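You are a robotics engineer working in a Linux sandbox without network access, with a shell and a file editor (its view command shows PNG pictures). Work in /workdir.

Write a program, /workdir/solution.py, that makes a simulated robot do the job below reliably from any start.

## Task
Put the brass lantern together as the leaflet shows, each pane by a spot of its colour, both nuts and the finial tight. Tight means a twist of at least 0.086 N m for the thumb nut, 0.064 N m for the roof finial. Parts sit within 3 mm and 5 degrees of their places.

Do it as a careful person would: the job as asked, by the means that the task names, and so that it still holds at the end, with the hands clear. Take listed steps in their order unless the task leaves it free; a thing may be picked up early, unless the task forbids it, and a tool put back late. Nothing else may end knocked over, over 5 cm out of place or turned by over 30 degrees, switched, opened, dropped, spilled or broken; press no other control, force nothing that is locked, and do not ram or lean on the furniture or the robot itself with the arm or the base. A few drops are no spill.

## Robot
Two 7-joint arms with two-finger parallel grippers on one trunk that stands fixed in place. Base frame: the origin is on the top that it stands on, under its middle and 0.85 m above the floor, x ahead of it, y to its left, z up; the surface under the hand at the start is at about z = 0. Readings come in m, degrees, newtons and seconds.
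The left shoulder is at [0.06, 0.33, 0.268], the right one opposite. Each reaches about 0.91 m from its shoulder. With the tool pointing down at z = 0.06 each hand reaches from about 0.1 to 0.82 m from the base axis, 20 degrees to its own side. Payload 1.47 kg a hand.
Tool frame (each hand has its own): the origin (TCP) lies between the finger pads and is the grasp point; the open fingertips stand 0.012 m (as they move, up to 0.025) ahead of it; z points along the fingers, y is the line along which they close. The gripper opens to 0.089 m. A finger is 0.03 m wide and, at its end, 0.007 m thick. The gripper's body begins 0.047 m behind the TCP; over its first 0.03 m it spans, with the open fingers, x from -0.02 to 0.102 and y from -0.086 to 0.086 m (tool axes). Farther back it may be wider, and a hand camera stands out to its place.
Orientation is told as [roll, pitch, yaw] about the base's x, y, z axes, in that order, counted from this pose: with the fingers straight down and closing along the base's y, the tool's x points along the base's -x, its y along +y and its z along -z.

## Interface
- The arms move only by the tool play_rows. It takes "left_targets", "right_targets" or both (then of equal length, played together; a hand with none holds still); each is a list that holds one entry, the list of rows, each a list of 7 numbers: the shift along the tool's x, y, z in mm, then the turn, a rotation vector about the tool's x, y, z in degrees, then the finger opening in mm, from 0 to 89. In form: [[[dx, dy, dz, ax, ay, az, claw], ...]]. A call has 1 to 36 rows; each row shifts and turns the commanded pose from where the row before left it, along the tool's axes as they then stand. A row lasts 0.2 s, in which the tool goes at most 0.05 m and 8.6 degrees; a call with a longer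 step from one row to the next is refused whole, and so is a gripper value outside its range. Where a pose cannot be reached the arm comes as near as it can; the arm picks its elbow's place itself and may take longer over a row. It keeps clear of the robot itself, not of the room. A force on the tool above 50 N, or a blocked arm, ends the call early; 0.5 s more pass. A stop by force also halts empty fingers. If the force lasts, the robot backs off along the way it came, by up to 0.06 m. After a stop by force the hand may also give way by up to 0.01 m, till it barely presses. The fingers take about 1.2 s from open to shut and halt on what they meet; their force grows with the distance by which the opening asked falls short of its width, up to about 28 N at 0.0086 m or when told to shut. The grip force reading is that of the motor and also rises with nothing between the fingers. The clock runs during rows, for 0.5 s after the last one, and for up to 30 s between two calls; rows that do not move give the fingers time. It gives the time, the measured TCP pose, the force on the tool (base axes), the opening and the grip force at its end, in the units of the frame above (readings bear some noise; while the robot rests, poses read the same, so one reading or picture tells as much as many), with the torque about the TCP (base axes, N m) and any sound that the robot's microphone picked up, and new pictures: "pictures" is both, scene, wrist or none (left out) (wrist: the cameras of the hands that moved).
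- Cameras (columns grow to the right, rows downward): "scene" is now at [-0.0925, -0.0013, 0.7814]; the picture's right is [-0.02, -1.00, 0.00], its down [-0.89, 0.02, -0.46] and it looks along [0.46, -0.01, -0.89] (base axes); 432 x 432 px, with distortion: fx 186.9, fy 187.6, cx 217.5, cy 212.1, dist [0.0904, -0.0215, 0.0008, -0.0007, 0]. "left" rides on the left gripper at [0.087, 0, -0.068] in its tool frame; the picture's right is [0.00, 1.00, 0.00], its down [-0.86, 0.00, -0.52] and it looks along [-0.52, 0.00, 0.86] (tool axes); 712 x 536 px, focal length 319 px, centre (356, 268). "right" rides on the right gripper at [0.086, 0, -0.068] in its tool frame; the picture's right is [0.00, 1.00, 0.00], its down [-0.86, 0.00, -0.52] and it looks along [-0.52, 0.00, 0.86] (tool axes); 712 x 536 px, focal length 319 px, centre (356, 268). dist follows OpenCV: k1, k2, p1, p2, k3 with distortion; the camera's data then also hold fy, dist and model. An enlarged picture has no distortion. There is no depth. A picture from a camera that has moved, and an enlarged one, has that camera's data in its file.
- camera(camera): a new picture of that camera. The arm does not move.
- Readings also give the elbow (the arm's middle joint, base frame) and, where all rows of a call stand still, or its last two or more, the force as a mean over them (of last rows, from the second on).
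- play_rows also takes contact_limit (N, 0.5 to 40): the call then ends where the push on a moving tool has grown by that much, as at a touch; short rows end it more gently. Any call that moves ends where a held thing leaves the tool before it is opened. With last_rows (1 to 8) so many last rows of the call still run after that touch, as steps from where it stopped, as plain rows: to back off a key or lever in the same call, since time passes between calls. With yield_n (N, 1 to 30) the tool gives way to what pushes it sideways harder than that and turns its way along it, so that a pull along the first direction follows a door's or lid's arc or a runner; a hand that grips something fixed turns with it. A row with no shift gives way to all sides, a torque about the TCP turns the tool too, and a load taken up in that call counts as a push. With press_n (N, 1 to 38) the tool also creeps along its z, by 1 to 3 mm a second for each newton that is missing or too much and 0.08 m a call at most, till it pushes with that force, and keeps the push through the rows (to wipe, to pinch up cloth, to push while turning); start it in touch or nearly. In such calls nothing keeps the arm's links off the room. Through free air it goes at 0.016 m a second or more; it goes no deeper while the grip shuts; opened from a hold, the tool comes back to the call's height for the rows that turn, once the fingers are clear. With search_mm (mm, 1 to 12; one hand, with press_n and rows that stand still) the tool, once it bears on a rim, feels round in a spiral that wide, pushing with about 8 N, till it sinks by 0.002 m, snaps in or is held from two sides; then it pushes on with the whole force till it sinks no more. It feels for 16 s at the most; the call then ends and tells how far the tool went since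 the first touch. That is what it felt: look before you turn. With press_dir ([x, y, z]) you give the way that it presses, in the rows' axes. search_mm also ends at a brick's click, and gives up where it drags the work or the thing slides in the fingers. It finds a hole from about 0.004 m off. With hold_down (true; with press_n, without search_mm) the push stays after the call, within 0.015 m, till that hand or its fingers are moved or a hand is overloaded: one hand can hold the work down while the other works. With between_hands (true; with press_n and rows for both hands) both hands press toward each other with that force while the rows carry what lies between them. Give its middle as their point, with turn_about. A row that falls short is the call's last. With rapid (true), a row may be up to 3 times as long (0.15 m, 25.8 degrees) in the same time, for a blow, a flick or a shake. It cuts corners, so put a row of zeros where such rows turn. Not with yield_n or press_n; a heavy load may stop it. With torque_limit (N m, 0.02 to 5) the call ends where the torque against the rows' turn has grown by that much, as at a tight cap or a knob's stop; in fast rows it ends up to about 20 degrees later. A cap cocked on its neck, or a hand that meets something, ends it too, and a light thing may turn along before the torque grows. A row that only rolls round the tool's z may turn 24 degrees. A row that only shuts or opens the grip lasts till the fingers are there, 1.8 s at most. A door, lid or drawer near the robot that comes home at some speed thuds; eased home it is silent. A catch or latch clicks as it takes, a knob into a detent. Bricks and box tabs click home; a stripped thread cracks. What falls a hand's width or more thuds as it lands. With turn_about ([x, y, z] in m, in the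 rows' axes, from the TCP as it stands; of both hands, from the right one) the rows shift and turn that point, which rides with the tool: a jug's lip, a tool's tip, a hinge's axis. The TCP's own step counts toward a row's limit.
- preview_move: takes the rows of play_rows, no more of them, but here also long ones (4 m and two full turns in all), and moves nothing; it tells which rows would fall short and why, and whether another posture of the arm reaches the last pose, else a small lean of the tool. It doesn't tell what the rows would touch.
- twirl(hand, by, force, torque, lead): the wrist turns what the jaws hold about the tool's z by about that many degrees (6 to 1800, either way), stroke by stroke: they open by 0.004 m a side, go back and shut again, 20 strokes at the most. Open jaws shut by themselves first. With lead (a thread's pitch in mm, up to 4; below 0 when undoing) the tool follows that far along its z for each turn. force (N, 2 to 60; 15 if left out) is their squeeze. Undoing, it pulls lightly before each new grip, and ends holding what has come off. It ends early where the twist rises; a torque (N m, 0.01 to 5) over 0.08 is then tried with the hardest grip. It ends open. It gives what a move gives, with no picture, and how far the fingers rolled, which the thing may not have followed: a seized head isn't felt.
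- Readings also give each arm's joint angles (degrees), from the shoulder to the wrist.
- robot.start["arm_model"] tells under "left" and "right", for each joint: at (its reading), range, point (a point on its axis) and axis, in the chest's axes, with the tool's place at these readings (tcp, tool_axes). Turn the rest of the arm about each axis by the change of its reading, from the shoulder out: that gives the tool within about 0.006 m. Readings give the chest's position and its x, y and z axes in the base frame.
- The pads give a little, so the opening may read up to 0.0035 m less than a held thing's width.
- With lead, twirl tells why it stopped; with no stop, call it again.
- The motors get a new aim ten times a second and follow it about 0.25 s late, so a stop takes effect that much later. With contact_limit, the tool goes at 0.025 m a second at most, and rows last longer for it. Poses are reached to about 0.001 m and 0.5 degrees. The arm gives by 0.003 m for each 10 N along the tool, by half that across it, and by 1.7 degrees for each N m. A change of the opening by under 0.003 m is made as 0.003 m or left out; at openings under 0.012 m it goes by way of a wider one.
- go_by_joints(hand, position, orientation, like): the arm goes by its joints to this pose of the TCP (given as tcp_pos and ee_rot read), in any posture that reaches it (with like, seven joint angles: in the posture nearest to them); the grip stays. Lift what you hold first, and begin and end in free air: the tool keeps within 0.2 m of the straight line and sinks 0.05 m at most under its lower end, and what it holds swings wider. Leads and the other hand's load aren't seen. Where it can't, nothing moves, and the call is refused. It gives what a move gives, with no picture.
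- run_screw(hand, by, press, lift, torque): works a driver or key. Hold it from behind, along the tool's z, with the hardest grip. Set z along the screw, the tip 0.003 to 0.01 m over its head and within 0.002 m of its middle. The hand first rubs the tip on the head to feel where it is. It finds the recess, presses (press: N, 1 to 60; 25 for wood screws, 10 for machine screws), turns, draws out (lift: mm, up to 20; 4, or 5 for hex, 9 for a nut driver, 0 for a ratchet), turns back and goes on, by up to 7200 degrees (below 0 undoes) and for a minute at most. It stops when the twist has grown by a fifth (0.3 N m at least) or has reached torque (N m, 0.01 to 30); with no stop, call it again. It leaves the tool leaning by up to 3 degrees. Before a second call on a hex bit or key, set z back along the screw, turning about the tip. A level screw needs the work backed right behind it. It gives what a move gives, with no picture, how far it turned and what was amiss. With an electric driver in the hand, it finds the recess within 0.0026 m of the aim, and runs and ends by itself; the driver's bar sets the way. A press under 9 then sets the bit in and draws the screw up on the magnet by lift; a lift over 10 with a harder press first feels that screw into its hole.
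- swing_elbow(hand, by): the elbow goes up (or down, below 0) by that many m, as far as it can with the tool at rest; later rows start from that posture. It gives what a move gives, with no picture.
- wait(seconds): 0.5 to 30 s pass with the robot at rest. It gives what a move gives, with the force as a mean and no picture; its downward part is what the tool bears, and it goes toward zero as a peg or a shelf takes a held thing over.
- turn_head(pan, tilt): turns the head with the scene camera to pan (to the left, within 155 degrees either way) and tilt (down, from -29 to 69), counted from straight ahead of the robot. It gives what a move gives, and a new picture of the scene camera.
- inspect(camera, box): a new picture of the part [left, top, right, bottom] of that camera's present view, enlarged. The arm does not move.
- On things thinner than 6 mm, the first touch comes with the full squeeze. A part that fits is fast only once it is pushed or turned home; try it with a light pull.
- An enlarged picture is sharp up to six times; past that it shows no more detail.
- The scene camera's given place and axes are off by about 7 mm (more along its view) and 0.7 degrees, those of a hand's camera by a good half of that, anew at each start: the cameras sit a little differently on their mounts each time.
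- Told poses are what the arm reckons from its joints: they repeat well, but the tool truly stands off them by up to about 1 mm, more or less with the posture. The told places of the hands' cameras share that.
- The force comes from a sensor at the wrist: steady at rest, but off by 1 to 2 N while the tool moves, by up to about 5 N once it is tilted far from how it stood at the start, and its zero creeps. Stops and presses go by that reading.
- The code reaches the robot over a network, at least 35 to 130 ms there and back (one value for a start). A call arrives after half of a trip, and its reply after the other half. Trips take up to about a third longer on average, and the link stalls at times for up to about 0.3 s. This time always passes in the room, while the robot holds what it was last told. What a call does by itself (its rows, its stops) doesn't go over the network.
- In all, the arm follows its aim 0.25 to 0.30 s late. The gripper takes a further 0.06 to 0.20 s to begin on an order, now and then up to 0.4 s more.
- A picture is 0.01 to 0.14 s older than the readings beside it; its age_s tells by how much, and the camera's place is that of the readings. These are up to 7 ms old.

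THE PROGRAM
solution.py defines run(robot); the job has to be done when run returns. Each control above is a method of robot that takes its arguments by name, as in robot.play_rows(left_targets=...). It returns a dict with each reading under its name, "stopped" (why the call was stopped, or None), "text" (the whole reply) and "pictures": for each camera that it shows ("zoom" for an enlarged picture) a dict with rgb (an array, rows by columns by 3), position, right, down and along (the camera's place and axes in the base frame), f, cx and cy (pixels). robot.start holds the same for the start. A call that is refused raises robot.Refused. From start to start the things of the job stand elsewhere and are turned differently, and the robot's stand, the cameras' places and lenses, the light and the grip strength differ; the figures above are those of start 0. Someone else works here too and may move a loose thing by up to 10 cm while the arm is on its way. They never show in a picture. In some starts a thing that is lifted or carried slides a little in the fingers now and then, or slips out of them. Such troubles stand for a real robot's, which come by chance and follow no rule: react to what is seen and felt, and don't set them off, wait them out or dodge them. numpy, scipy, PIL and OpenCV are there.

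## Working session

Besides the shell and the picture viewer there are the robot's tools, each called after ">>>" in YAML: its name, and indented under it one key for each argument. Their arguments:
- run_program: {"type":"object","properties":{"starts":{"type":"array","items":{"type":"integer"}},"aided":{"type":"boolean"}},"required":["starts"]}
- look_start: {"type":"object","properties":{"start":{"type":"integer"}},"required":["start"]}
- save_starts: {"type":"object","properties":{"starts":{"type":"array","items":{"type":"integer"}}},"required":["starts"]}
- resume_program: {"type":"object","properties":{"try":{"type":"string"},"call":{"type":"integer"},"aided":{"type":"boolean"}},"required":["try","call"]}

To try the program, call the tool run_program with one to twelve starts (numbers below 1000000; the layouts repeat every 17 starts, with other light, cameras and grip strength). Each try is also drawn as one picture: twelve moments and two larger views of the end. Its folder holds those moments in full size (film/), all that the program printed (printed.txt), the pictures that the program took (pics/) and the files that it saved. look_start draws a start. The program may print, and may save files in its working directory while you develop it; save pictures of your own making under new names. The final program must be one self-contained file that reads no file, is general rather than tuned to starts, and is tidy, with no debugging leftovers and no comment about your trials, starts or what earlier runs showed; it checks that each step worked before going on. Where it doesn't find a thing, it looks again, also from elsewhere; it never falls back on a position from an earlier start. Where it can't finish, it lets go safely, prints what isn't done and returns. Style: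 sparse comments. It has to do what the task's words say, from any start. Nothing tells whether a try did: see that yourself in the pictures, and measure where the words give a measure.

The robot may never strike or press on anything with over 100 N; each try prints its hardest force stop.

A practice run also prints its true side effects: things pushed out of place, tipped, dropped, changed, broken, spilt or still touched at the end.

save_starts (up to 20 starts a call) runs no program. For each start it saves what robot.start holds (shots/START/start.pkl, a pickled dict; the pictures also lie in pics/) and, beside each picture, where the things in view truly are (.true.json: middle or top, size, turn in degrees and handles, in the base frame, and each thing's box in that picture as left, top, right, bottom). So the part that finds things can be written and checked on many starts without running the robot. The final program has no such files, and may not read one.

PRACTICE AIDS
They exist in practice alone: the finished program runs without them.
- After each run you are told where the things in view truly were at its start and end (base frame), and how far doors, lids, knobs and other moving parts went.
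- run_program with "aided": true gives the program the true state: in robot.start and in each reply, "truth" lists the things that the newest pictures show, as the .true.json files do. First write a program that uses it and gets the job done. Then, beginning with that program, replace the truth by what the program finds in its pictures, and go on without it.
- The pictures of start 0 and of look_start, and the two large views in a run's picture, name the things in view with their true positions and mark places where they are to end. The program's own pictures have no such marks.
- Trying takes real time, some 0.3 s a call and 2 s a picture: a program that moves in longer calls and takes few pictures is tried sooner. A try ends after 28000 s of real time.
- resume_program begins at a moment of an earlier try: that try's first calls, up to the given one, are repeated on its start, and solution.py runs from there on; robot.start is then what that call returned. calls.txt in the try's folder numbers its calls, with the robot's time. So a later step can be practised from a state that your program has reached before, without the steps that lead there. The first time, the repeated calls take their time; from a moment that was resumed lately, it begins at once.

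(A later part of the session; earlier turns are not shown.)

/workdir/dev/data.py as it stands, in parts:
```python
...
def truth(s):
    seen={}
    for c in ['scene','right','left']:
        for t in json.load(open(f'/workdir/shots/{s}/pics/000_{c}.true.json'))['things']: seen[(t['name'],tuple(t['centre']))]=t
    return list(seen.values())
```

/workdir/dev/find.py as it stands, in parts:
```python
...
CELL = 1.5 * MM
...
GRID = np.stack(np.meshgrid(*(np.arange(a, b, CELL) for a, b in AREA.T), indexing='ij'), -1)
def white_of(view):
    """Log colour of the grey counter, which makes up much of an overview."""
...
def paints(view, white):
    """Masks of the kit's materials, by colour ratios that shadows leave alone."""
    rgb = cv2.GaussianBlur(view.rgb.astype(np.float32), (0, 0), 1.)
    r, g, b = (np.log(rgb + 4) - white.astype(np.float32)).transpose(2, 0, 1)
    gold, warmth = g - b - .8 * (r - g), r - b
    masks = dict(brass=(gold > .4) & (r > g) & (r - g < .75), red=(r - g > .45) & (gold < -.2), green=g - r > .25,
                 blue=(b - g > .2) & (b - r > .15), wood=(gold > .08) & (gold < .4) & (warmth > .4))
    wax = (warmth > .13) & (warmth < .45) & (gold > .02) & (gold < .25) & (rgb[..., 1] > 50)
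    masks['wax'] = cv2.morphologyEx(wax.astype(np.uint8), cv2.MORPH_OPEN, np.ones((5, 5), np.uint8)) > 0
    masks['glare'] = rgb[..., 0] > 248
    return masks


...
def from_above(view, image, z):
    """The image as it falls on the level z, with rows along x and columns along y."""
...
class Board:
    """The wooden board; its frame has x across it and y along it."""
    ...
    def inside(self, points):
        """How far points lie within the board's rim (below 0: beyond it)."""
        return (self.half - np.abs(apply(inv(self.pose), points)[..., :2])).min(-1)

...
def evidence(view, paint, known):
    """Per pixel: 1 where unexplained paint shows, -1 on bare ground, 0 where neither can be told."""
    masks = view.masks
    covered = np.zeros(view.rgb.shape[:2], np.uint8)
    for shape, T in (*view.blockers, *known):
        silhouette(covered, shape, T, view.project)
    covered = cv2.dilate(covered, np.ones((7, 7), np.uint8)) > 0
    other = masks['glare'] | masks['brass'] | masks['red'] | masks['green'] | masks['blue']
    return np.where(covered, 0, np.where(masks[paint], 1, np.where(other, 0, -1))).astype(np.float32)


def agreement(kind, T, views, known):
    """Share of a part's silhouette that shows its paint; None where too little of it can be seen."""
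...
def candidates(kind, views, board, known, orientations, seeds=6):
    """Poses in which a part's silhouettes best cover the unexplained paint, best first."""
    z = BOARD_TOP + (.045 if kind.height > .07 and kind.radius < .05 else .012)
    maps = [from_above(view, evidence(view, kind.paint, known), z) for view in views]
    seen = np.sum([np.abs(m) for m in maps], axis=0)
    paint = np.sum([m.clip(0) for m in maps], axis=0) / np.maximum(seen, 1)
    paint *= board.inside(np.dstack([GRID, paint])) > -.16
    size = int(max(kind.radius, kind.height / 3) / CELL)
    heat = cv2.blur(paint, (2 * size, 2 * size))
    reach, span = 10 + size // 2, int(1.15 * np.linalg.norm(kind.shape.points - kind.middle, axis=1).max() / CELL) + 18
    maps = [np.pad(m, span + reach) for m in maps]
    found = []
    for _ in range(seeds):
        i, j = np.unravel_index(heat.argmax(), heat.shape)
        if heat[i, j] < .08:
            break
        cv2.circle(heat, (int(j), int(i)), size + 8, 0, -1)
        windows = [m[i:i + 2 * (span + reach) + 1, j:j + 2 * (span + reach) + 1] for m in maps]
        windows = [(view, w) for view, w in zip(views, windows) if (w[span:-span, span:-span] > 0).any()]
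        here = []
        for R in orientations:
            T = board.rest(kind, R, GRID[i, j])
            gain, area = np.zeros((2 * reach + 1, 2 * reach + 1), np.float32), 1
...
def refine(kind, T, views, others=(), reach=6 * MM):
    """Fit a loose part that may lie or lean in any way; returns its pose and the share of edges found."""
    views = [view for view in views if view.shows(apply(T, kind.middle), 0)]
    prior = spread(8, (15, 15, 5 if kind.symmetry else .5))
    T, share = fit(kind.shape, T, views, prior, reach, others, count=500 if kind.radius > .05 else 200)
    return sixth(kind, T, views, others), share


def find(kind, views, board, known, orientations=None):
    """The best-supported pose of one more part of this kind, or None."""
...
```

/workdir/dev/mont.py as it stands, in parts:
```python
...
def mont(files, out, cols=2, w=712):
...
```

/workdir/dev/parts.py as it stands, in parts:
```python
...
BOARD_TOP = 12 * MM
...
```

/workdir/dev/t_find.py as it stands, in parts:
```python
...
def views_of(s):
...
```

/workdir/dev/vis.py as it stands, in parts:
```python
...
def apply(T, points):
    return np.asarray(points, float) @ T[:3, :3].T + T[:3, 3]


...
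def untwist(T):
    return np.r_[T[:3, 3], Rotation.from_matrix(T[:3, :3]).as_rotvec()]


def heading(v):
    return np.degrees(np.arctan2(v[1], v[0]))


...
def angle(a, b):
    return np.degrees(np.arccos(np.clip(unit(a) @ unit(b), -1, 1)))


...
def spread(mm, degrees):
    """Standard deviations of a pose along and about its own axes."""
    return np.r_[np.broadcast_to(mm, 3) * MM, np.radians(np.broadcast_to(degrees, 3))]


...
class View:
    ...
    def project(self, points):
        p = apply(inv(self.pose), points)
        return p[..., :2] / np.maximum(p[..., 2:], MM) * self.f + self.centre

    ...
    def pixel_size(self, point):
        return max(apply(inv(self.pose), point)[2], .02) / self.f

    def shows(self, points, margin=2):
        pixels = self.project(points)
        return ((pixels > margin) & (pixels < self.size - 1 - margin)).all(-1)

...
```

```bash
cd /workdir && cat dev/dims.py dev/show.py dev/data.py dev/mont.py dev/lib0.py dev/kin0.py solution.py; ls pics /tmp/X*
```

```text
from show import *
from scipy.optimize import least_squares
def fitdims(build, P, groups, iters=4, reach=(2,1.2,.7,.5), fixed=(), prior=None, sig=2.):
    """groups: list of [T, views]; refines poses and the dict P of dimensions."""
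    keys=[k for k in P if k not in fixed]; prior=spread(5,5) if prior is None else prior
    for it in range(iters):
        sh=build(P); dE=[(build({**P,k:P[k]+.01}).ends-sh.ends)/.01 for k in keys]
        n=len(keys); N=n+6*len(groups); H=np.zeros((N,N)); g=np.zeros(N); H[range(n),range(n)]=1/sig**2; sc=[]
        for gi,G in enumerate(groups):
            G[0],s=fit(sh,G[0],G[1],prior,reach=3*MM if it==0 else 1*MM,count=1500); T=G[0]; sc.append(s)
            ix=np.r_[0:n,n+6*gi:n+6*gi+6]; H[ix[n:],ix[n:]]+=prior**-2.
            for v in G[1]:
                pts,dirs=v.outline(sh,T,2500)
                a=sh.ends[:,0]; d=sh.ends[:,1]-a; idx=[];fr=[]
                for c in range(0,len(pts),200):
                    t=(((pts[c:c+200,None]-a)*d).sum(2)/((d*d).sum(1)+1e-18)).clip(0,1); e=np.linalg.norm(a+t[...,None]*d-pts[c:c+200,None],axis=2); i=e.argmin(1); idx+=list(i); fr+=list(t[range(len(i)),i])
                idx=np.array(idx); fr=np.array(fr)[:,None]
                px,nr=v.across(apply(T,pts),dirs@T[:3,:3].T); sg=max(reach[min(it,len(reach)-1)]*MM/v.pixel_size(T[:3,3])/2,.8)
                off,cl=v.edges(px,nr,int(3*sg)+1); odds=cl*np.exp(-.5*(off/sg)**2); sh_=odds/(odds.sum(1,keepdims=True)+.15)
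                C=inv(v.pose)@T; p=apply(C,pts); dd=np.c_[nr,-(nr*p[:,:2]).sum(1)/p[:,2]]*v.f/p[:,2:]@C[:3,:3]
                J=np.c_[np.array([((E[idx,0]*(1-fr)+E[idx,1]*fr)*dd).sum(1) for E in dE]).T,dd,np.cross(pts,dd)]
                H[np.ix_(ix,ix)]+=.1*(J.T*sh_.sum(1))@J/sg**2; g[ix]+=.1*J.T@(sh_*off).sum(1)/sg**2
        x=np.linalg.solve(H,g)
        for k,dx in zip(keys,x): P[k]=round(float(P[k]+dx),2)
        for gi,G in enumerate(groups): G[0]=G[0]@twist(x[n+6*gi:n+6*gi+6])
    print(P,np.round(sc,2))
    return build(P)
def handeye(views,Ts,verbose=False):
    seen=[inv(v.pose)@T for v,T in zip(views,Ts)]
    def res(x):
        X=twist(x[:6]); B=Ts[0]@twist(x[6:])
        return np.concatenate([untwist(inv(B)@v.told@X@s)/spread(.3,.1) for v,s in zip(views,seen)]+[x[:6]/spread(4,.5)])
    r=least_squares(res,np.zeros(12),x_scale=1e-3)
    if verbose: print((r.fun[:-6].reshape(-1,6)*[.3,.3,.3,.1,.1,.1]).round(2))
    return twist(r.x[:6]),Ts[0]@twist(r.x[6:])
def base(P):
    s=[lathe([(P['R0'],0),(P['R0'],P['h0']),(P['R'],P['h0']+.01),(P['R'],P['h'])],6), lathe([(P['ro'],P['h']),(P['ro'],P['rh']),(P['ri'],P['rh']),(P['ri'],P['h']+.1)],24)]
    for k in range(6):
        top=P['long'] if k%3==0 else P['short']; c=P['lc'] if k%3==0 else P['sc']; tr=P['lt'] if k%3==0 else P['st']
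        s.append(placed(lathe([(P['rod'],P['h']),(P['rod'],top-c),(tr,top)],12),spin(60*k)@shift(P['rr']*MM)))
        S=spin(60*k+30)
        s+=[placed(box((P['a'],P['b']),(-P['l'],P['l']),(P['h'],P['gh'])),S),placed(box((P['c'],P['d']),(-P['l'],P['l']),(P['h'],P['gh'])),S)]
        s.append(placed(circle(P['sr'],P['sz']),S@shift(P['sp']*MM)))
    return Shape(*s)
def ld(r,n): return pickle.load(open(f'/workdir/runs/{r}/{n}.pkl','rb'))
def calib(run,sh,T):
    X=np.eye(4)
    for it in range(2):
        vs=[View(ld(run,f'c{i}'),X) for i in range(6)]
        r=[fit(sh,T,[v],spread(5,1),reach=8*MM if it==0 else 2*MM) for v in vs]
        X,T=handeye(vs,[a for a,b in r],it==1)
    print('X',untwist(X)/spread(1,1),'T',untwist(T)/spread(1,1),[round(b,2) for a,b in r])
    return X,T
def unproj(v,px,p0,n):
    d=v.ground(px,-1)-v.eye; return v.eye+d*((p0-v.eye)@n/(d@n))[...,None]
def big(v,items,k=2):
    im=cv2.resize((255*(v.rgb/255.)**.7).astype(np.uint8),None,fx=k,fy=k,interpolation=cv2.INTER_CUBIC); return draw(v,items,k,im)
def prof(v,pxs,p0,axis):
    """(r,z) of silhouette pixels for a lathe with foot p0"""
    s=unit(np.cross(axis,v.eye-p0)); n=np.cross(s,axis); q=unproj(v,np.array(pxs,float),p0,n)-p0
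    return np.c_[q@s,q@axis]/MM
import sys; sys.path.insert(0,'/workdir/dev')
from vis import *
from data import *
from mont import mont
np.set_printoptions(precision=4,suppress=True,linewidth=160)
def draw(view,items,k=1,im=None,col=(0,255,255)):
    if im is None: im=cv2.resize(view.rgb,None,fx=k,fy=k,interpolation=cv2.INTER_CUBIC)
    for sh,T in items:
        p,_=view.outline(sh,T,1500)
        for x,y in (view.project(apply(T,p))+.5)*k: im[int(y),int(x)]=col
    return im
import pickle, json, glob, numpy as np
def D(s): return f'/workdir/runs/{"006" if s<9 else "007"}_start{s}/'
def load(s,n): return pickle.load(open(D(s)+n+'.pkl','rb'))
def truth(s):
    seen={}
    for c in ['scene','right','left']:
        for t in json.load(open(f'/workdir/shots/{s}/pics/000_{c}.true.json'))['things']: seen[(t['name'],tuple(t['centre']))]=t
    return list(seen.values())
import sys, numpy as np
from PIL import Image, ImageDraw
def mont(files, out, cols=2, w=712):
    ims=[Image.open(f).convert('RGB') if isinstance(f,str) else Image.fromarray(f) for f in files]
    ims=[i.resize((w,int(i.height*w/i.width)),Image.LANCZOS) if i.width!=w else i for i in ims]
    h=max(i.height for i in ims); rows=(len(ims)+cols-1)//cols
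    M=Image.new('RGB',(w*cols,h*rows))
    for k,i in enumerate(ims):
        M.paste(i,(k%cols*w,k//cols*h))
        if isinstance(files[k],str): ImageDraw.Draw(M).text((k%cols*w+3,k//cols*h+3),'/'.join(files[k].split('/')[-1:])[:-4],fill=(0,255,255))
    M.save(out)
if __name__=='__main__':
    mont(sys.argv[3:],'/workdir/pics/a.png',int(sys.argv[1]),int(sys.argv[2]))
import numpy as np, cv2, pickle
from scipy.spatial.transform import Rotation as Rot
DOWN = np.diag([-1., 1., -1.])
def rot(yaw=0., pitch=0., roll=0.):
    return Rot.from_euler('xyz', [roll, pitch, yaw], degrees=True).as_matrix() @ DOWN
def rpy(R):
    return Rot.from_matrix(R @ DOWN).as_euler('xyz', degrees=True)
def project(pic, P):
    d = np.asarray(P, float) - pic['position']
    z = d @ pic['along']
    return np.stack([pic['cx'] + pic['f'] * (d @ pic['right']) / z, pic['cy'] + pic.get('fy', pic['f']) * (d @ pic['down']) / z], -1)
class Hand:
    def __init__(s, robot, name):
        s.robot, s.name = robot, name
        s.take(robot.start); s.claw = 89
    def take(s, r):
        s.r = r
        s.p = np.array(r[s.name + '_tcp_pos'], float)
        a = r[s.name + '_ee_rot']; s.R = rot(a[2], a[1], a[0])
        s.w = r[s.name + '_width']; s.F = np.array(r[s.name + '_ft_force']); s.M = np.array(r[s.name + '_moment'])
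        s.q = r[s.name + '_joint angles']
        return r
    def rows(s, rows, **k):
        return s.take(s.robot.play_rows(**{s.name + '_targets': [[list(map(float, x)) for x in rows]]}, **k))
    def path(s, p, R, step=.035, turn=7.):
        p0, R0 = s.p, s.R
        rv = Rot.from_matrix(R0.T @ R).as_rotvec()
        n = max(1, int(np.ceil(max(np.linalg.norm(p - p0) / step, np.degrees(np.linalg.norm(rv)) / turn))))
        out = []
        for i in range(n):
            Ri = R0 @ Rot.from_rotvec(rv * i / n).as_matrix()
            out.append([*(Ri.T @ (p - p0) / n * 1000), *np.degrees(rv / n), s.claw])
        return out
    def move(s, p, R=None, step=.035, **k):
        rows = s.path(np.array(p, float), s.R if R is None else R, step)
        for i in range(0, len(rows), 36):
            r = s.rows(rows[i:i + 36], **k)
            if r['stopped']: print('stopped', r['stopped']); break
        return r
    def joints(s, p, R, **k):
        return s.take(s.robot.go_by_joints(hand=s.name, position=list(map(float, p)), orientation=list(map(float, rpy(R))), **k))
    def grip(s, w):
        s.claw = w
        return s.rows([[0] * 6 + [w]])
    def viewpose(s, target, dist, yaw, pitch):
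        R = rot(yaw, pitch)
        c = np.array(target) - dist * (R @ [-.516, 0, .857])
        return c - R @ [.087, 0, -.068], R
    def cam(s):
        R = s.R
        return dict(position=s.p + R @ [.087, 0, -.068], right=R[:, 1], down=R @ [-.857, 0, -.516], along=R @ [-.516, 0, .857], f=319, cx=356, cy=268)
    def zoom(s, P, size):
        c = s.cam(); u = project(c, P); h = 319 * size / ((np.array(P) - c['position']) @ c['along']) / 2
        box = [u[0] - h * 1.328, u[1] - h, u[0] + h * 1.328, u[1] + h]
        box = [int(np.clip(b, 0, m)) for b, m in zip(box, [712, 536] * 2)]
        return s.robot.inspect(camera=s.name, box=box)['pictures']['zoom']
    def pic(s):
        return s.robot.camera(camera=s.name)['pictures'][s.name]
    def show(s, tag=''):
        print(tag, s.name, s.r['t'], s.p.round(4), rpy(s.R).round(1), 'w', s.w, 'F', s.F, 'M', s.M, s.q, s.r['stopped'])
from lib0 import *
class Chain:
    def __init__(s, start, name):
        m = start['arm_model'][name]
        s.q0 = np.radians(m['at']); s.lim = np.radians(m['range'])
        c = np.array(start['chest position'])
        s.pts = np.array(m['point']) + c; s.ax = np.array(m['axis']); s.ax /= np.linalg.norm(s.ax, axis=1)[:, None]
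        s.p0 = np.array(m['tcp']) + c; s.R0 = Rot.from_matrix(np.array(m['tool_axes']).T).as_matrix()
        s.side = 1 if name == 'left' else -1
    def fk(s, q):
        R, t = np.eye(3), np.zeros(3); P, A = [], []
        for Ri, p, a in zip(Rot.from_rotvec(s.ax * (q - s.q0)[:, None]).as_matrix(), s.pts, s.ax):
            P.append(R @ p + t); A.append(R @ a)
            t = t + R @ (p - Ri @ p); R = R @ Ri
        return R @ s.p0 + t, R @ s.R0, np.array(P), np.array(A)
    def ik(s, p, R):
        az = np.arctan2(*(p - s.pts[0])[[1, 0]]); yaw = np.arctan2(-R[1, 0], -R[0, 0])
        q = np.radians([0, -20, 0, 120, 0, 70, 0.]); q[0] = -s.side * az
        q[6] = (s.side * (yaw - az)) % (2 * np.pi) - np.pi
        pref = q.copy()
        for it in range(80):
            pp, RR, P, A = s.fk(q)
            e = np.r_[p - pp, .3 * Rot.from_matrix(R @ RR.T).as_rotvec()]
            J = np.vstack([np.cross(A, pp - P).T, .3 * A.T])
            Ji = J.T @ np.linalg.inv(J @ J.T + 1e-4 * np.eye(6))
            d = Ji @ e + (np.eye(7) - Ji @ J) @ ((pref - q) * [0, 0, .3, 0, .1, 0, 0]) * (it < 60)
            q = np.clip(q + d * min(1, .3 / np.abs(d).max()), s.lim[:, 0] + .05, s.lim[:, 1] - .05)
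        return np.degrees(q), np.linalg.norm(e)
import sys,time; sys.path.insert(0,'/workdir/dev')
from kin0 import *
def sv(n,p,H=None): 
    p=dict(p); p['r']={k:v for k,v in H.r.items() if k!='pictures'} if H else None; p['hand']=H.name; pickle.dump(p,open(n+'.pkl','wb'))
def run(robot):
    L,Rr=Hand(robot,'left'),Hand(robot,'right')
    T={t['name']:t for t in robot.start['truth']}
    b=np.array(T['lantern base']['centre']); b[2]=.04
    def go(H,p,R):
        q,e=H.ch.ik(np.array(p),R)
        H.joints(p,R,like=list(map(float,q)))
    def look(H,n,t,views,size):
        for i,(d,yaw,pitch) in enumerate(views):
            p,R=H.viewpose(t,d,yaw,pitch)
            try:
                H.move([*H.p[:2],.27]); go(H,[*p[:2],.27],R); H.move(p,R)
            except robot.Refused as e: print(n,i,str(e)[:80]); continue
            sv(f'{n}{i}',H.zoom(t,size),H)
        H.move([*H.p[:2],.27])
    for H in (L,Rr): H.ch=Chain(robot.start,H.name)
    for H in (L,Rr): go(H,[.33,H.ch.side*.38,.33],rot(H.ch.side*30))
    H=L if b[0]<.3 else Rr; s=H.ch.side
    for i,(yaw,z) in enumerate([(0,.21),(60,.3),(120,.21),(180,.3),(240,.21),(300,.3)]):
        R=rot(s*yaw); p=b+R@[-.03,0,0]; p[2]=z
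        go(H,p,R); sv(f'c{i}',H.zoom(b,.22),H)
    if H is L:
        look(L,'base',[.292,.015,.07],[(.3,270,-42),(.3,250,-25)],.17)
        sv('baselow',L.zoom([.292,.015,.02],.09),L)
        look(L,'crown',[.332,.19,.028],[(.25,0,31),(.25,180,0),(.25,260,-20)],.16)
        look(L,'col',[.257,.3,.05],[(.2,0,31),(.25,200,-15),(.3,255,-38)],.1)
        look(L,'candle',[.362,.338,.037],[(.2,0,31),(.25,90,-15),(.3,100,-35)],.07)
        look(L,'cup',[.212,.14,.024],[(.2,0,31),(.25,180,-10),(.32,240,-30)],.06)
    else:
        look(H,'finial',[.2,-.27,.025],[(.2,-30,31),(.25,-180,0),(.25,-240,-15)],.08)
        look(H,'nut',[.38,-.135,.022],[(.17,0,31),(.2,-180,0),(.25,-270,-15)],.06)
        look(H,'roof',[.335,-.315,.04],[(.25,0,31),(.25,-180,0),(.3,-270,-38),(.33,-110,-30)],.15)
        look(H,'pane',[.275,-.15,.06],[(.25,0,31),(.25,-180,-15),(.3,-240,-25)],.13)
/tmp/X0.pkl
/tmp/X11.pkl
/tmp/X3.pkl
/tmp/X9.pkl

pics:
a.png
b.png
c.png
d.png
f0.png
f11.png
f3.png
f9.png
scenes0.png
scenes1.png
```

View /workdir/pics/f0.png

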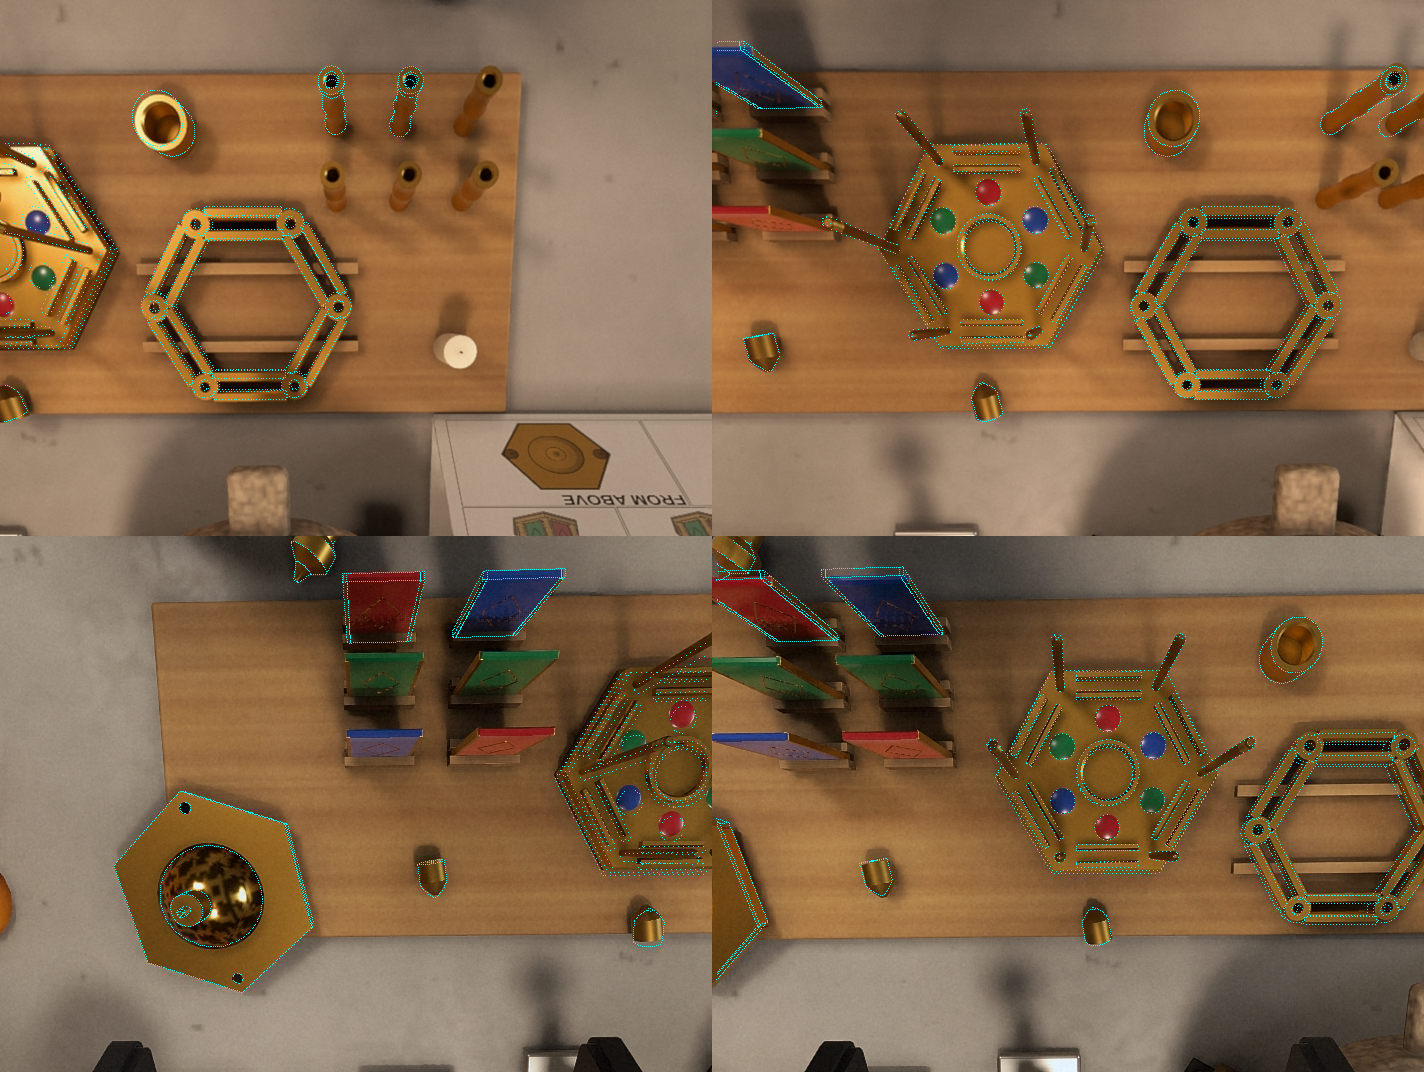

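```bash
cd /workdir/dev && cat > t_mask.py <<'E'
from t_find import *
s=int(sys.argv[1]); vs=views_of(s); ims=[]
cols=dict(wood=(90,60,30),brass=(255,220,0),red=(255,0,0),green=(0,255,0),blue=(0,0,255),wax=(255,255,255),glare=(255,0,255))
for k,v in vs.items():
    if k[1]=='wide': continue
    im=np.zeros_like(v.rgb)
    for n,c in cols.items(): im[v.masks[n]]=c
    ims.append(im)
mont(ims,'/workdir/pics/a.png',2,712)
E
OMP_NUM_THREADS=1 python t_mask.py 0
```

```text
(no output)
```

View /workdir/pics/a.png

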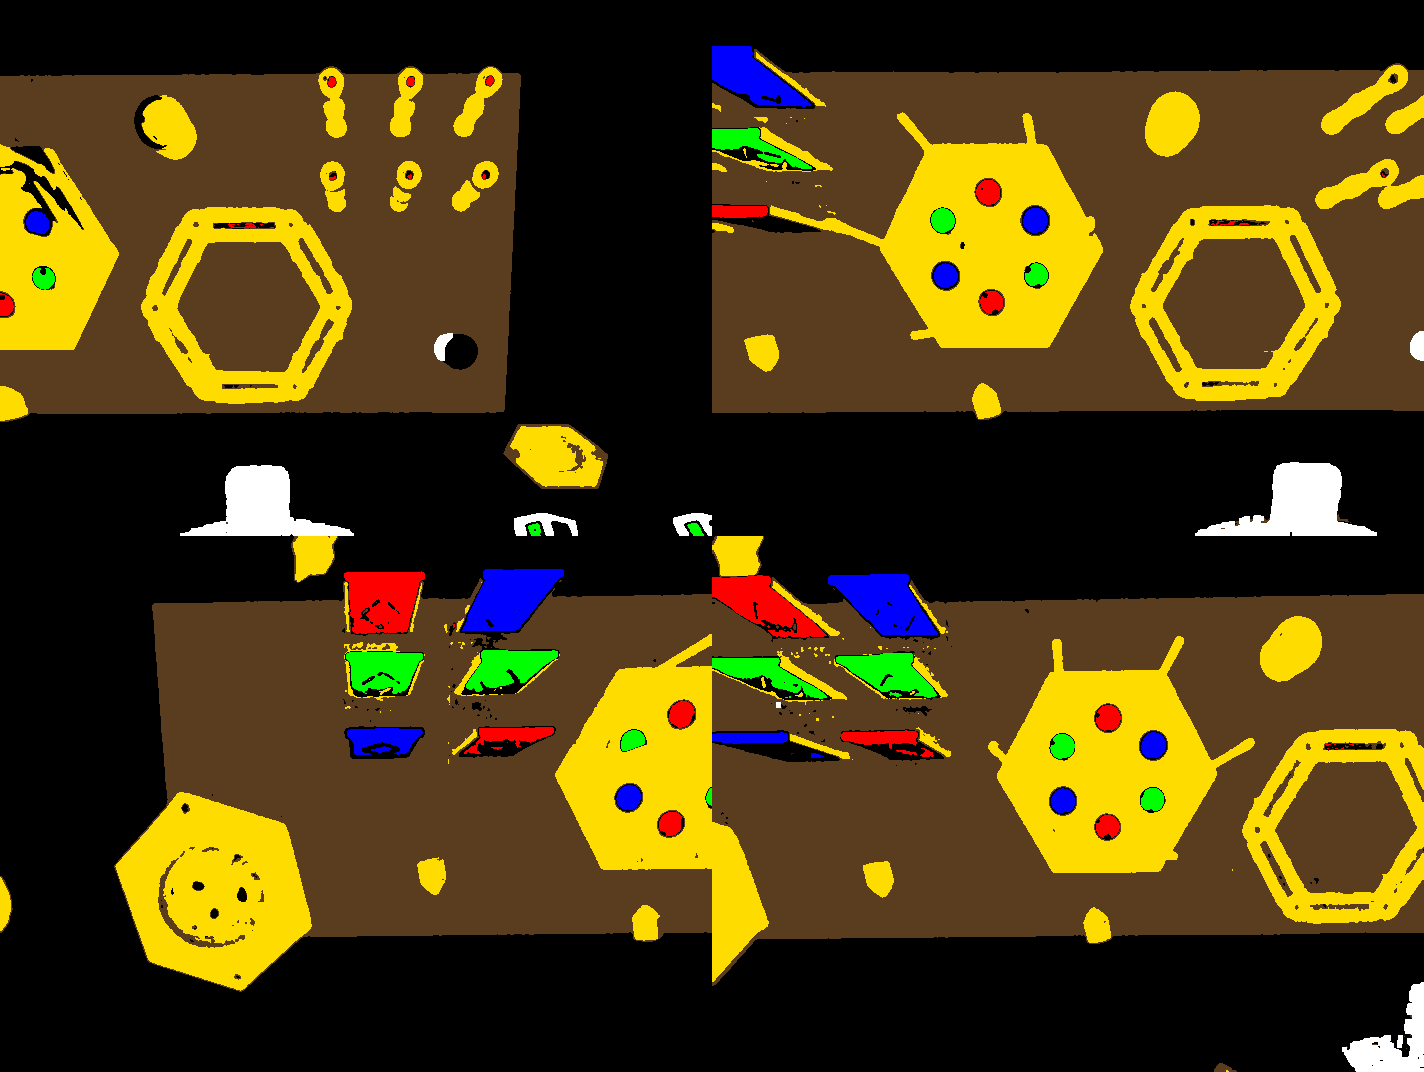

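```bash
cd /workdir/dev && cat > t_dbg.py <<'E'
from t_find import *
s=int(sys.argv[1]); vs=views_of(s); tr=truth(s)
B=Board([vs['left','wide'],vs['right','wide']]); V=[v for k,v in vs.items() if k[1]!='wide']
print([round(float(v.noise),4) for v in V], [(untwist(inv(v.told)@v.pose)/spread(1,1)).round(1) for v in V[::2]])
known=[]
for k in (BASE,ROOF,CROWN):
    T=find(k,V,B,known); known.append((k.shape,T)); print(k.name,T[:3,3],find.share)
for t in tr: print(t['name'],t['centre'],t.get('size'),t.get('yaw'))
for k in (COLUMN,PANES['green'],PANES['red'],CANDLE):
    for g in candidates(k,V,B,known,[R for R in k.orientations if R[2,2]>.99])[:8]:
        T,sh=refine(k,g,V,known)
        print(k.name,g[:3,3].round(3),round(heading(g[:3,0])),'->',apply(T,k.middle).round(4),round(angle(T[:3,2],UP),1),round(sh,2),agreement(k,T,V,known))
E
OMP_NUM_THREADS=1 python t_dbg.py 0
```

```text
[0.0226, 0.0301, 0.031, 0.0397] [array([-2. , -2.9, -1.1,  0.1, -0. ,  0. ]), array([-1.3,  4.2, -7.1,  0. , -0.1, -0. ])]
base [0.2921 0.0152 0.0137] 0.6150237895422702
roof [ 0.3768 -0.3188  0.0099] 0.6800592577063921
crown [0.3319 0.1907 0.0189] 0.4540066723991589
lantern base [0.292, 0.015, 0.075] [0.162, 0.14, 0.126] -90.0
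candle cup [0.212, 0.14, 0.024] [0.034, 0.034, 0.024] -90.0
short candle [0.362, 0.338, 0.037] [0.022, 0.022, 0.05] 38.0
lantern column [0.207, 0.345, 0.05] [0.015, 0.015, 0.075] -90.0
lantern column [0.207, 0.3, 0.05] [0.015, 0.015, 0.075] -90.0
lantern column [0.207, 0.255, 0.05] [0.015, 0.015, 0.075] -90.0
lantern column [0.257, 0.345, 0.05] [0.015, 0.015, 0.075] -90.0
lantern column [0.257, 0.3, 0.05] [0.015, 0.015, 0.075] -90.0
lantern column [0.257, 0.255, 0.05] [0.015, 0.015, 0.075] -90.0
slotted crown [0.332, 0.19, 0.024] [0.151, 0.135, 0.008] -90.0
red pane [0.198, -0.195, 0.059] [0.044, 0.004, 0.093] -90.0
green pane [0.238, -0.12, 0.059] [0.044, 0.004, 0.093] -90.0
blue pane [0.278, -0.195, 0.059] [0.044, 0.004, 0.093] -90.0
red pane [0.278, -0.12, 0.059] [0.044, 0.004, 0.093] -90.0
green pane [0.238, -0.195, 0.059] [0.044, 0.004, 0.093] -90.0
blue pane [0.198, -0.12, 0.059] [0.044, 0.004, 0.093] -90.0
column [0.207 0.255 0.012] 0 -> [0.2064 0.2554 0.0469] 1.3 0.58 0.7737789203084833
red pane [ 0.197 -0.198  0.012] 90 -> [ 0.1991 -0.1972  0.0601] 1.3 0.57 0.7507303839732888
red pane [ 0.197 -0.201  0.012] 80 -> [ 0.1991 -0.1972  0.0601] 1.3 0.57 0.7506520605112155
red pane [ 0.195 -0.198  0.012] 100 -> [ 0.1991 -0.1973  0.0631] 2.7 0.57 0.7852941176470588
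red pane [ 0.2   -0.198  0.012] 80 -> [ 0.1993 -0.197   0.057 ] 1.2 0.5 0.711850971066191
red pane [ 0.197 -0.198  0.012] 90 -> [ 0.1991 -0.1972  0.0601] 1.3 0.57 0.7507303839732888
red pane [ 0.195 -0.206  0.012] 80 -> [ 0.1991 -0.1972  0.0601] 1.3 0.58 0.7507303839732888
red pane [ 0.197 -0.198  0.012] 70 -> [ 0.1991 -0.1972  0.0601] 1.3 0.57 0.7511222465810627
red pane [ 0.195 -0.206  0.012] 90 -> [ 0.1992 -0.1973  0.0632] 2.7 0.57 0.7844630616907845
```

```bash
cd /workdir/dev && python - <<'E'
import re
s=open('find.py').read()
s=s.replace("""    masks['glare'] = rgb[..., 0] > 248
""","""    masks['ground'] = masks['wood'] | (np.abs(warmth) < .1) & (np.abs(gold) < .08) & (rgb[..., 1] < 215)
""")
s=s.replace("""    masks = view.masks
    covered""","""    covered""")
s=s.replace("""    other = masks['glare'] | masks['brass'] | masks['red'] | masks['green'] | masks['blue']
    return np.where(covered, 0, np.where(masks[paint], 1, np.where(other, 0, -1))).astype(np.float32)
""","""    return np.where(covered, 0, np.where(view.masks[paint], 1., -1. * view.masks['ground'])).astype(np.float32)
""")
a=s.index("    z = BOARD_TOP + (.045"); b=s.index("    maps = [np.pad")
s=s[:a]+'''    top = np.median([np.ptp(kind.shape.points @ R[2]) for R in orientations]) if kind.radius < .05 else .02
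    z = BOARD_TOP + top / 2
    images = [evidence(view, kind.paint, known) for view in views]
    maps = [from_above(view, image, z) for view, image in zip(views, images)]
    layers = maps + [from_above(view, image, z + dz * top) for dz in (-.4, .4) for view, image in zip(views, images)
                     if top > .04]
    paint = sum(m.clip(0) for m in layers) / np.maximum(sum(np.abs(m) for m in layers), 1)
    paint *= board.inside(np.dstack([GRID, paint])) > -.16
    size = int(kind.radius / CELL)
    heat = cv2.blur(paint, (2 * size, 2 * size))
    reach = 10 + int(max(kind.radius, kind.height / 2 * (top < .04)) / CELL / 2)
    span = int(1.15 * np.linalg.norm(kind.shape.points - kind.middle, axis=1).max() / CELL) + 18
'''+s[b:]
s=s.replace("heat[i, j] < .08","heat[i, j] < .05")
open('find.py','w').write(s)
E
OMP_NUM_THREADS=1 python t_dbg.py 0 | tail -n +21
cat > t_c.py <<'E'
from t_find import *
ims=[]
for s in (1,3,6,13,15,9,11,4):
    vs=views_of(s); t=[t for t in truth(s) if t['name']=='short candle'][0]
    for k in (('left','wide'),('right','wide'),('left','s0')):
        v=vs[k]; 
        if not v.shows(t['centre'],5): ims+= [np.zeros((10,10,3),np.uint8)]*2; continue
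        u=v.project(t['centre']); w=int(.09/v.pixel_size(t['centre']))
        im=np.zeros_like(v.rgb); im[v.masks['ground']]=(90,60,30); im[v.masks['wax']]=255
        ims+=[cv2.getRectSubPix(i,(w,w),tuple(map(float,u))) for i in (v.rgb,im)]
mont(ims,'/workdir/pics/a.png',12,118)
E
OMP_NUM_THREADS=1 python t_c.py
```

```text
column [0.207 0.255 0.012] 0 -> [0.2064 0.2554 0.0469] 1.3 0.58 0.7865168539325843
column [0.257 0.255 0.012] 0 -> [0.2564 0.2555 0.0488] 1.1 0.56 0.80109783661608
column [0.207 0.301 0.012] 0 -> [0.2039 0.3017 0.0378] 0.5 0.73 0.8064094179202093
green pane [ 0.239 -0.198  0.012] 90 -> [ 0.2399 -0.197   0.0662] 2.2 0.54 0.8037114979911996
green pane [ 0.239 -0.197  0.012] 80 -> [ 0.2401 -0.1963  0.0624] 1.5 0.5 0.7449724150204663
green pane [ 0.239 -0.198  0.012] 100 -> [ 0.2399 -0.197   0.066 ] 2.1 0.54 0.8043270151254068
red pane [ 0.197 -0.198  0.012] 90 -> [ 0.1991 -0.1972  0.0601] 1.3 0.57 0.8337195828505214
red pane [ 0.198 -0.198  0.012] 80 -> [ 0.1991 -0.1972  0.0601] 1.3 0.57 0.8339128419100603
red pane [ 0.198 -0.2    0.012] 80 -> [ 0.1991 -0.1972  0.0601] 1.3 0.57 0.8331403427512737
red pane [ 0.195 -0.2    0.012] 90 -> [ 0.1991 -0.1972  0.0601] 1.3 0.57 0.833758109360519
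red pane [ 0.197 -0.198  0.012] 100 -> [ 0.1991 -0.1972  0.0604] 1.4 0.57 0.8331982868387545
red pane [ 0.195 -0.197  0.012] 100 -> [ 0.1992 -0.1973  0.0632] 2.7 0.57 0.8763826425185365
red pane [ 0.197 -0.203  0.012] 80 -> [ 0.1991 -0.1972  0.0601] 1.3 0.57 0.8338162011820605
red pane [ 0.194 -0.203  0.012] 90 -> [ 0.1991 -0.1972  0.0601] 1.4 0.57 0.833314027568632
1 left [ 1.6   1.06 -8.55  0.19  0.19  0.09] [ 0.0004 -0.0009 -0.0081] [0.73, 0.72, 0.67, 0.72]
1 right [-0.97  1.85  2.86 -0.17 -0.06 -0.02] [-0.0001  0.0005  0.0016] [0.71, 0.7, 0.67, 0.69]
6 left [ 7.05  0.54  3.05 -0.58 -0.03 -0.14] [0.0004 0.0003 0.0026] [0.73, 0.7, 0.68, 0.72]
6 right [-4.42  3.58 -4.13  0.18 -0.13 -0.01] [ 0.0004  0.0003 -0.0055] [0.74, 0.77, 0.73, 0.72]
13 left [-3.55  1.89 -2.33 -0.12 -0.3  -0.13] [ 0.      0.0017 -0.0031] [0.59, 0.59, 0.55, 0.6]
13 right [1.8  1.94 4.66 0.01 0.1  0.03] [-0.0002  0.0004  0.003 ] [0.68, 0.66, 0.67, 0.69]
15 left [ 2.73 -2.91 -9.   -0.53  0.16  0.05] [ 0.0001 -0.0005 -0.0062] [0.75, 0.72, 0.72, 0.75]
15 right [ 2.62 -1.48 -1.65 -0.    0.02 -0.02] [-0.0001  0.0003 -0.0007] [0.73, 0.73, 0.7, 0.72]
4 left [-1.18 -0.09 -1.4  -0.26  0.06  0.05] [ 0.001  -0.     -0.0014] [0.65, 0.61, 0.59, 0.66]
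4 right [-0.72 -1.5  -0.54  0.22 -0.11 -0.03] [-0.0001 -0.0004  0.0003] [0.67, 0.68, 0.62, 0.62]
```

View /workdir/pics/a.png

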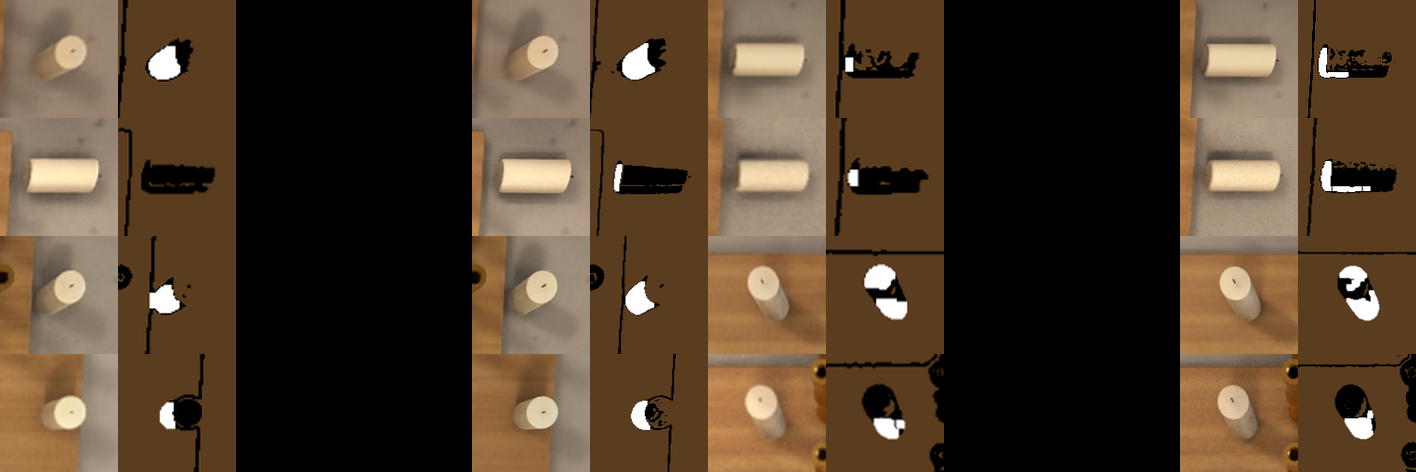

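```bash
cd /workdir/dev && cat > t_c2.py <<'E'
from t_find import *
import io,contextlib
for s in range(17):
    with contextlib.redirect_stdout(io.StringIO()): vs=views_of(s)
    t=[t for t in truth(s) if t['name']=='short candle'][0]; v=vs['left','wide']; white=white_of(v)
    c=np.array(t['centre']); top=c+[0,0,.025 if c[2]>.02 else .011]
    rgb = cv2.GaussianBlur(v.rgb.astype(np.float32), (0, 0), 1.)
    r, g, b = (np.log(rgb + 4) - white.astype(np.float32)).transpose(2, 0, 1)
    F=np.dstack([g-b-.8*(r-g),r-b,rgb[...,1]])
    u=v.project(top+[.005,0,0]).round().astype(int); w=F[u[1]-50:u[1]+50,u[0]-50:u[0]+50].reshape(-1,3); tb=w[(np.abs(w[:,1])<.1)]
    wood=w[w[:,1]>.4]
    print(s,c,'candle',np.median(F[u[1]-1:u[1]+2,u[0]-1:u[0]+2].reshape(-1,3),0).round(3),'table',np.percentile(tb,50,axis=0).round(3),np.percentile(tb,90,axis=0).round(3),'wood',np.median(wood,0).round(2))
E
OMP_NUM_THREADS=1 python t_c2.py
```

```text
0 [0.362 0.338 0.037] candle [  0.083   0.052 201.803] table [  0.005   0.024 127.106] [  0.019   0.077 143.991] wood [ 0.19  0.65 98.77]
1 [0.26  0.321 0.025] candle [  0.078   0.092 190.072] table [  0.014   0.024 130.346] [  0.021   0.048 132.536] wood [ 0.2   0.65 95.81]
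2 [0.325 0.379 0.037] candle [  0.079   0.007 211.833] table [  0.002  -0.003 143.175] [  0.015   0.016 146.981] wood [  0.2    0.64 105.32]
3 [0.217 0.468 0.011] candle [  0.079   0.015 210.484] table [  0.004   0.01  129.602] [  0.031   0.04  149.316] wood [  0.21   0.65 102.98]
4 [0.216 0.211 0.037] candle [  0.083   0.107 215.36 ] table [  0.02    0.061 135.69 ] [  0.036   0.083 153.95 ] wood [  0.2    0.63 117.37]
5 [0.291 0.314 0.037] candle [  0.072   0.025 226.754] table [  0.072   0.054 215.576] [  0.082   0.074 225.402] wood [  0.2    0.64 107.29]
6 [0.203 0.422 0.011] candle [  0.098   0.035 234.528] table [  0.004   0.007 133.789] [  0.039   0.046 161.979] wood [  0.19   0.61 118.17]
7 [0.31  0.311 0.037] candle [  0.108   0.046 211.082] table [  0.097   0.055 207.249] [  0.118   0.079 212.55 ] wood [ 0.2   0.66 99.89]
8 [0.336 0.371 0.037] candle [  0.095  -0.012 239.49 ] table [  0.01    0.021 163.616] [  0.024   0.038 168.95 ] wood [  0.21   0.65 123.39]
9 [0.212 0.2   0.037] candle [  0.1     0.127 204.949] table [  0.024   0.059 133.335] [  0.03    0.069 143.443] wood [  0.2    0.65 111.81]
10 [0.212 0.2   0.037] candle [  0.081   0.121 200.314] table [  0.01    0.052 130.78 ] [  0.023   0.064 143.004] wood [  0.19   0.66 100.84]
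11 [0.32  0.363 0.037] candle [  0.083   0.043 228.194] table [  0.005   0.007 155.234] [  0.015   0.03  161.659] wood [  0.19   0.64 115.56]
12 [0.316 0.213 0.037] candle [  0.121  -0.01  246.395] table [  0.116   0.034 238.515] [  0.133   0.069 245.766] wood [  0.2    0.65 121.25]
13 [0.306 0.321 0.011] candle [  0.091   0.087 213.757] table [  0.011   0.017 147.144] [  0.033   0.06  152.348] wood [  0.21   0.67 111.36]
14 [0.361 0.211 0.037] candle [  0.074   0.038 223.046] table [ -0.002   0.017 109.156] [  0.067   0.057 212.911] wood [  0.18   0.62 106.97]
15 [0.255 0.451 0.025] candle [  0.074   0.061 208.715] table [  0.007   0.001 138.977] [  0.015   0.024 143.549] wood [ 0.2   0.65 97.21]
16 [0.292 0.299 0.037] candle [  0.082   0.027 232.087] table [  0.005  -0.002 156.657] [  0.021   0.021 161.269] wood [  0.2    0.64 111.95]
```

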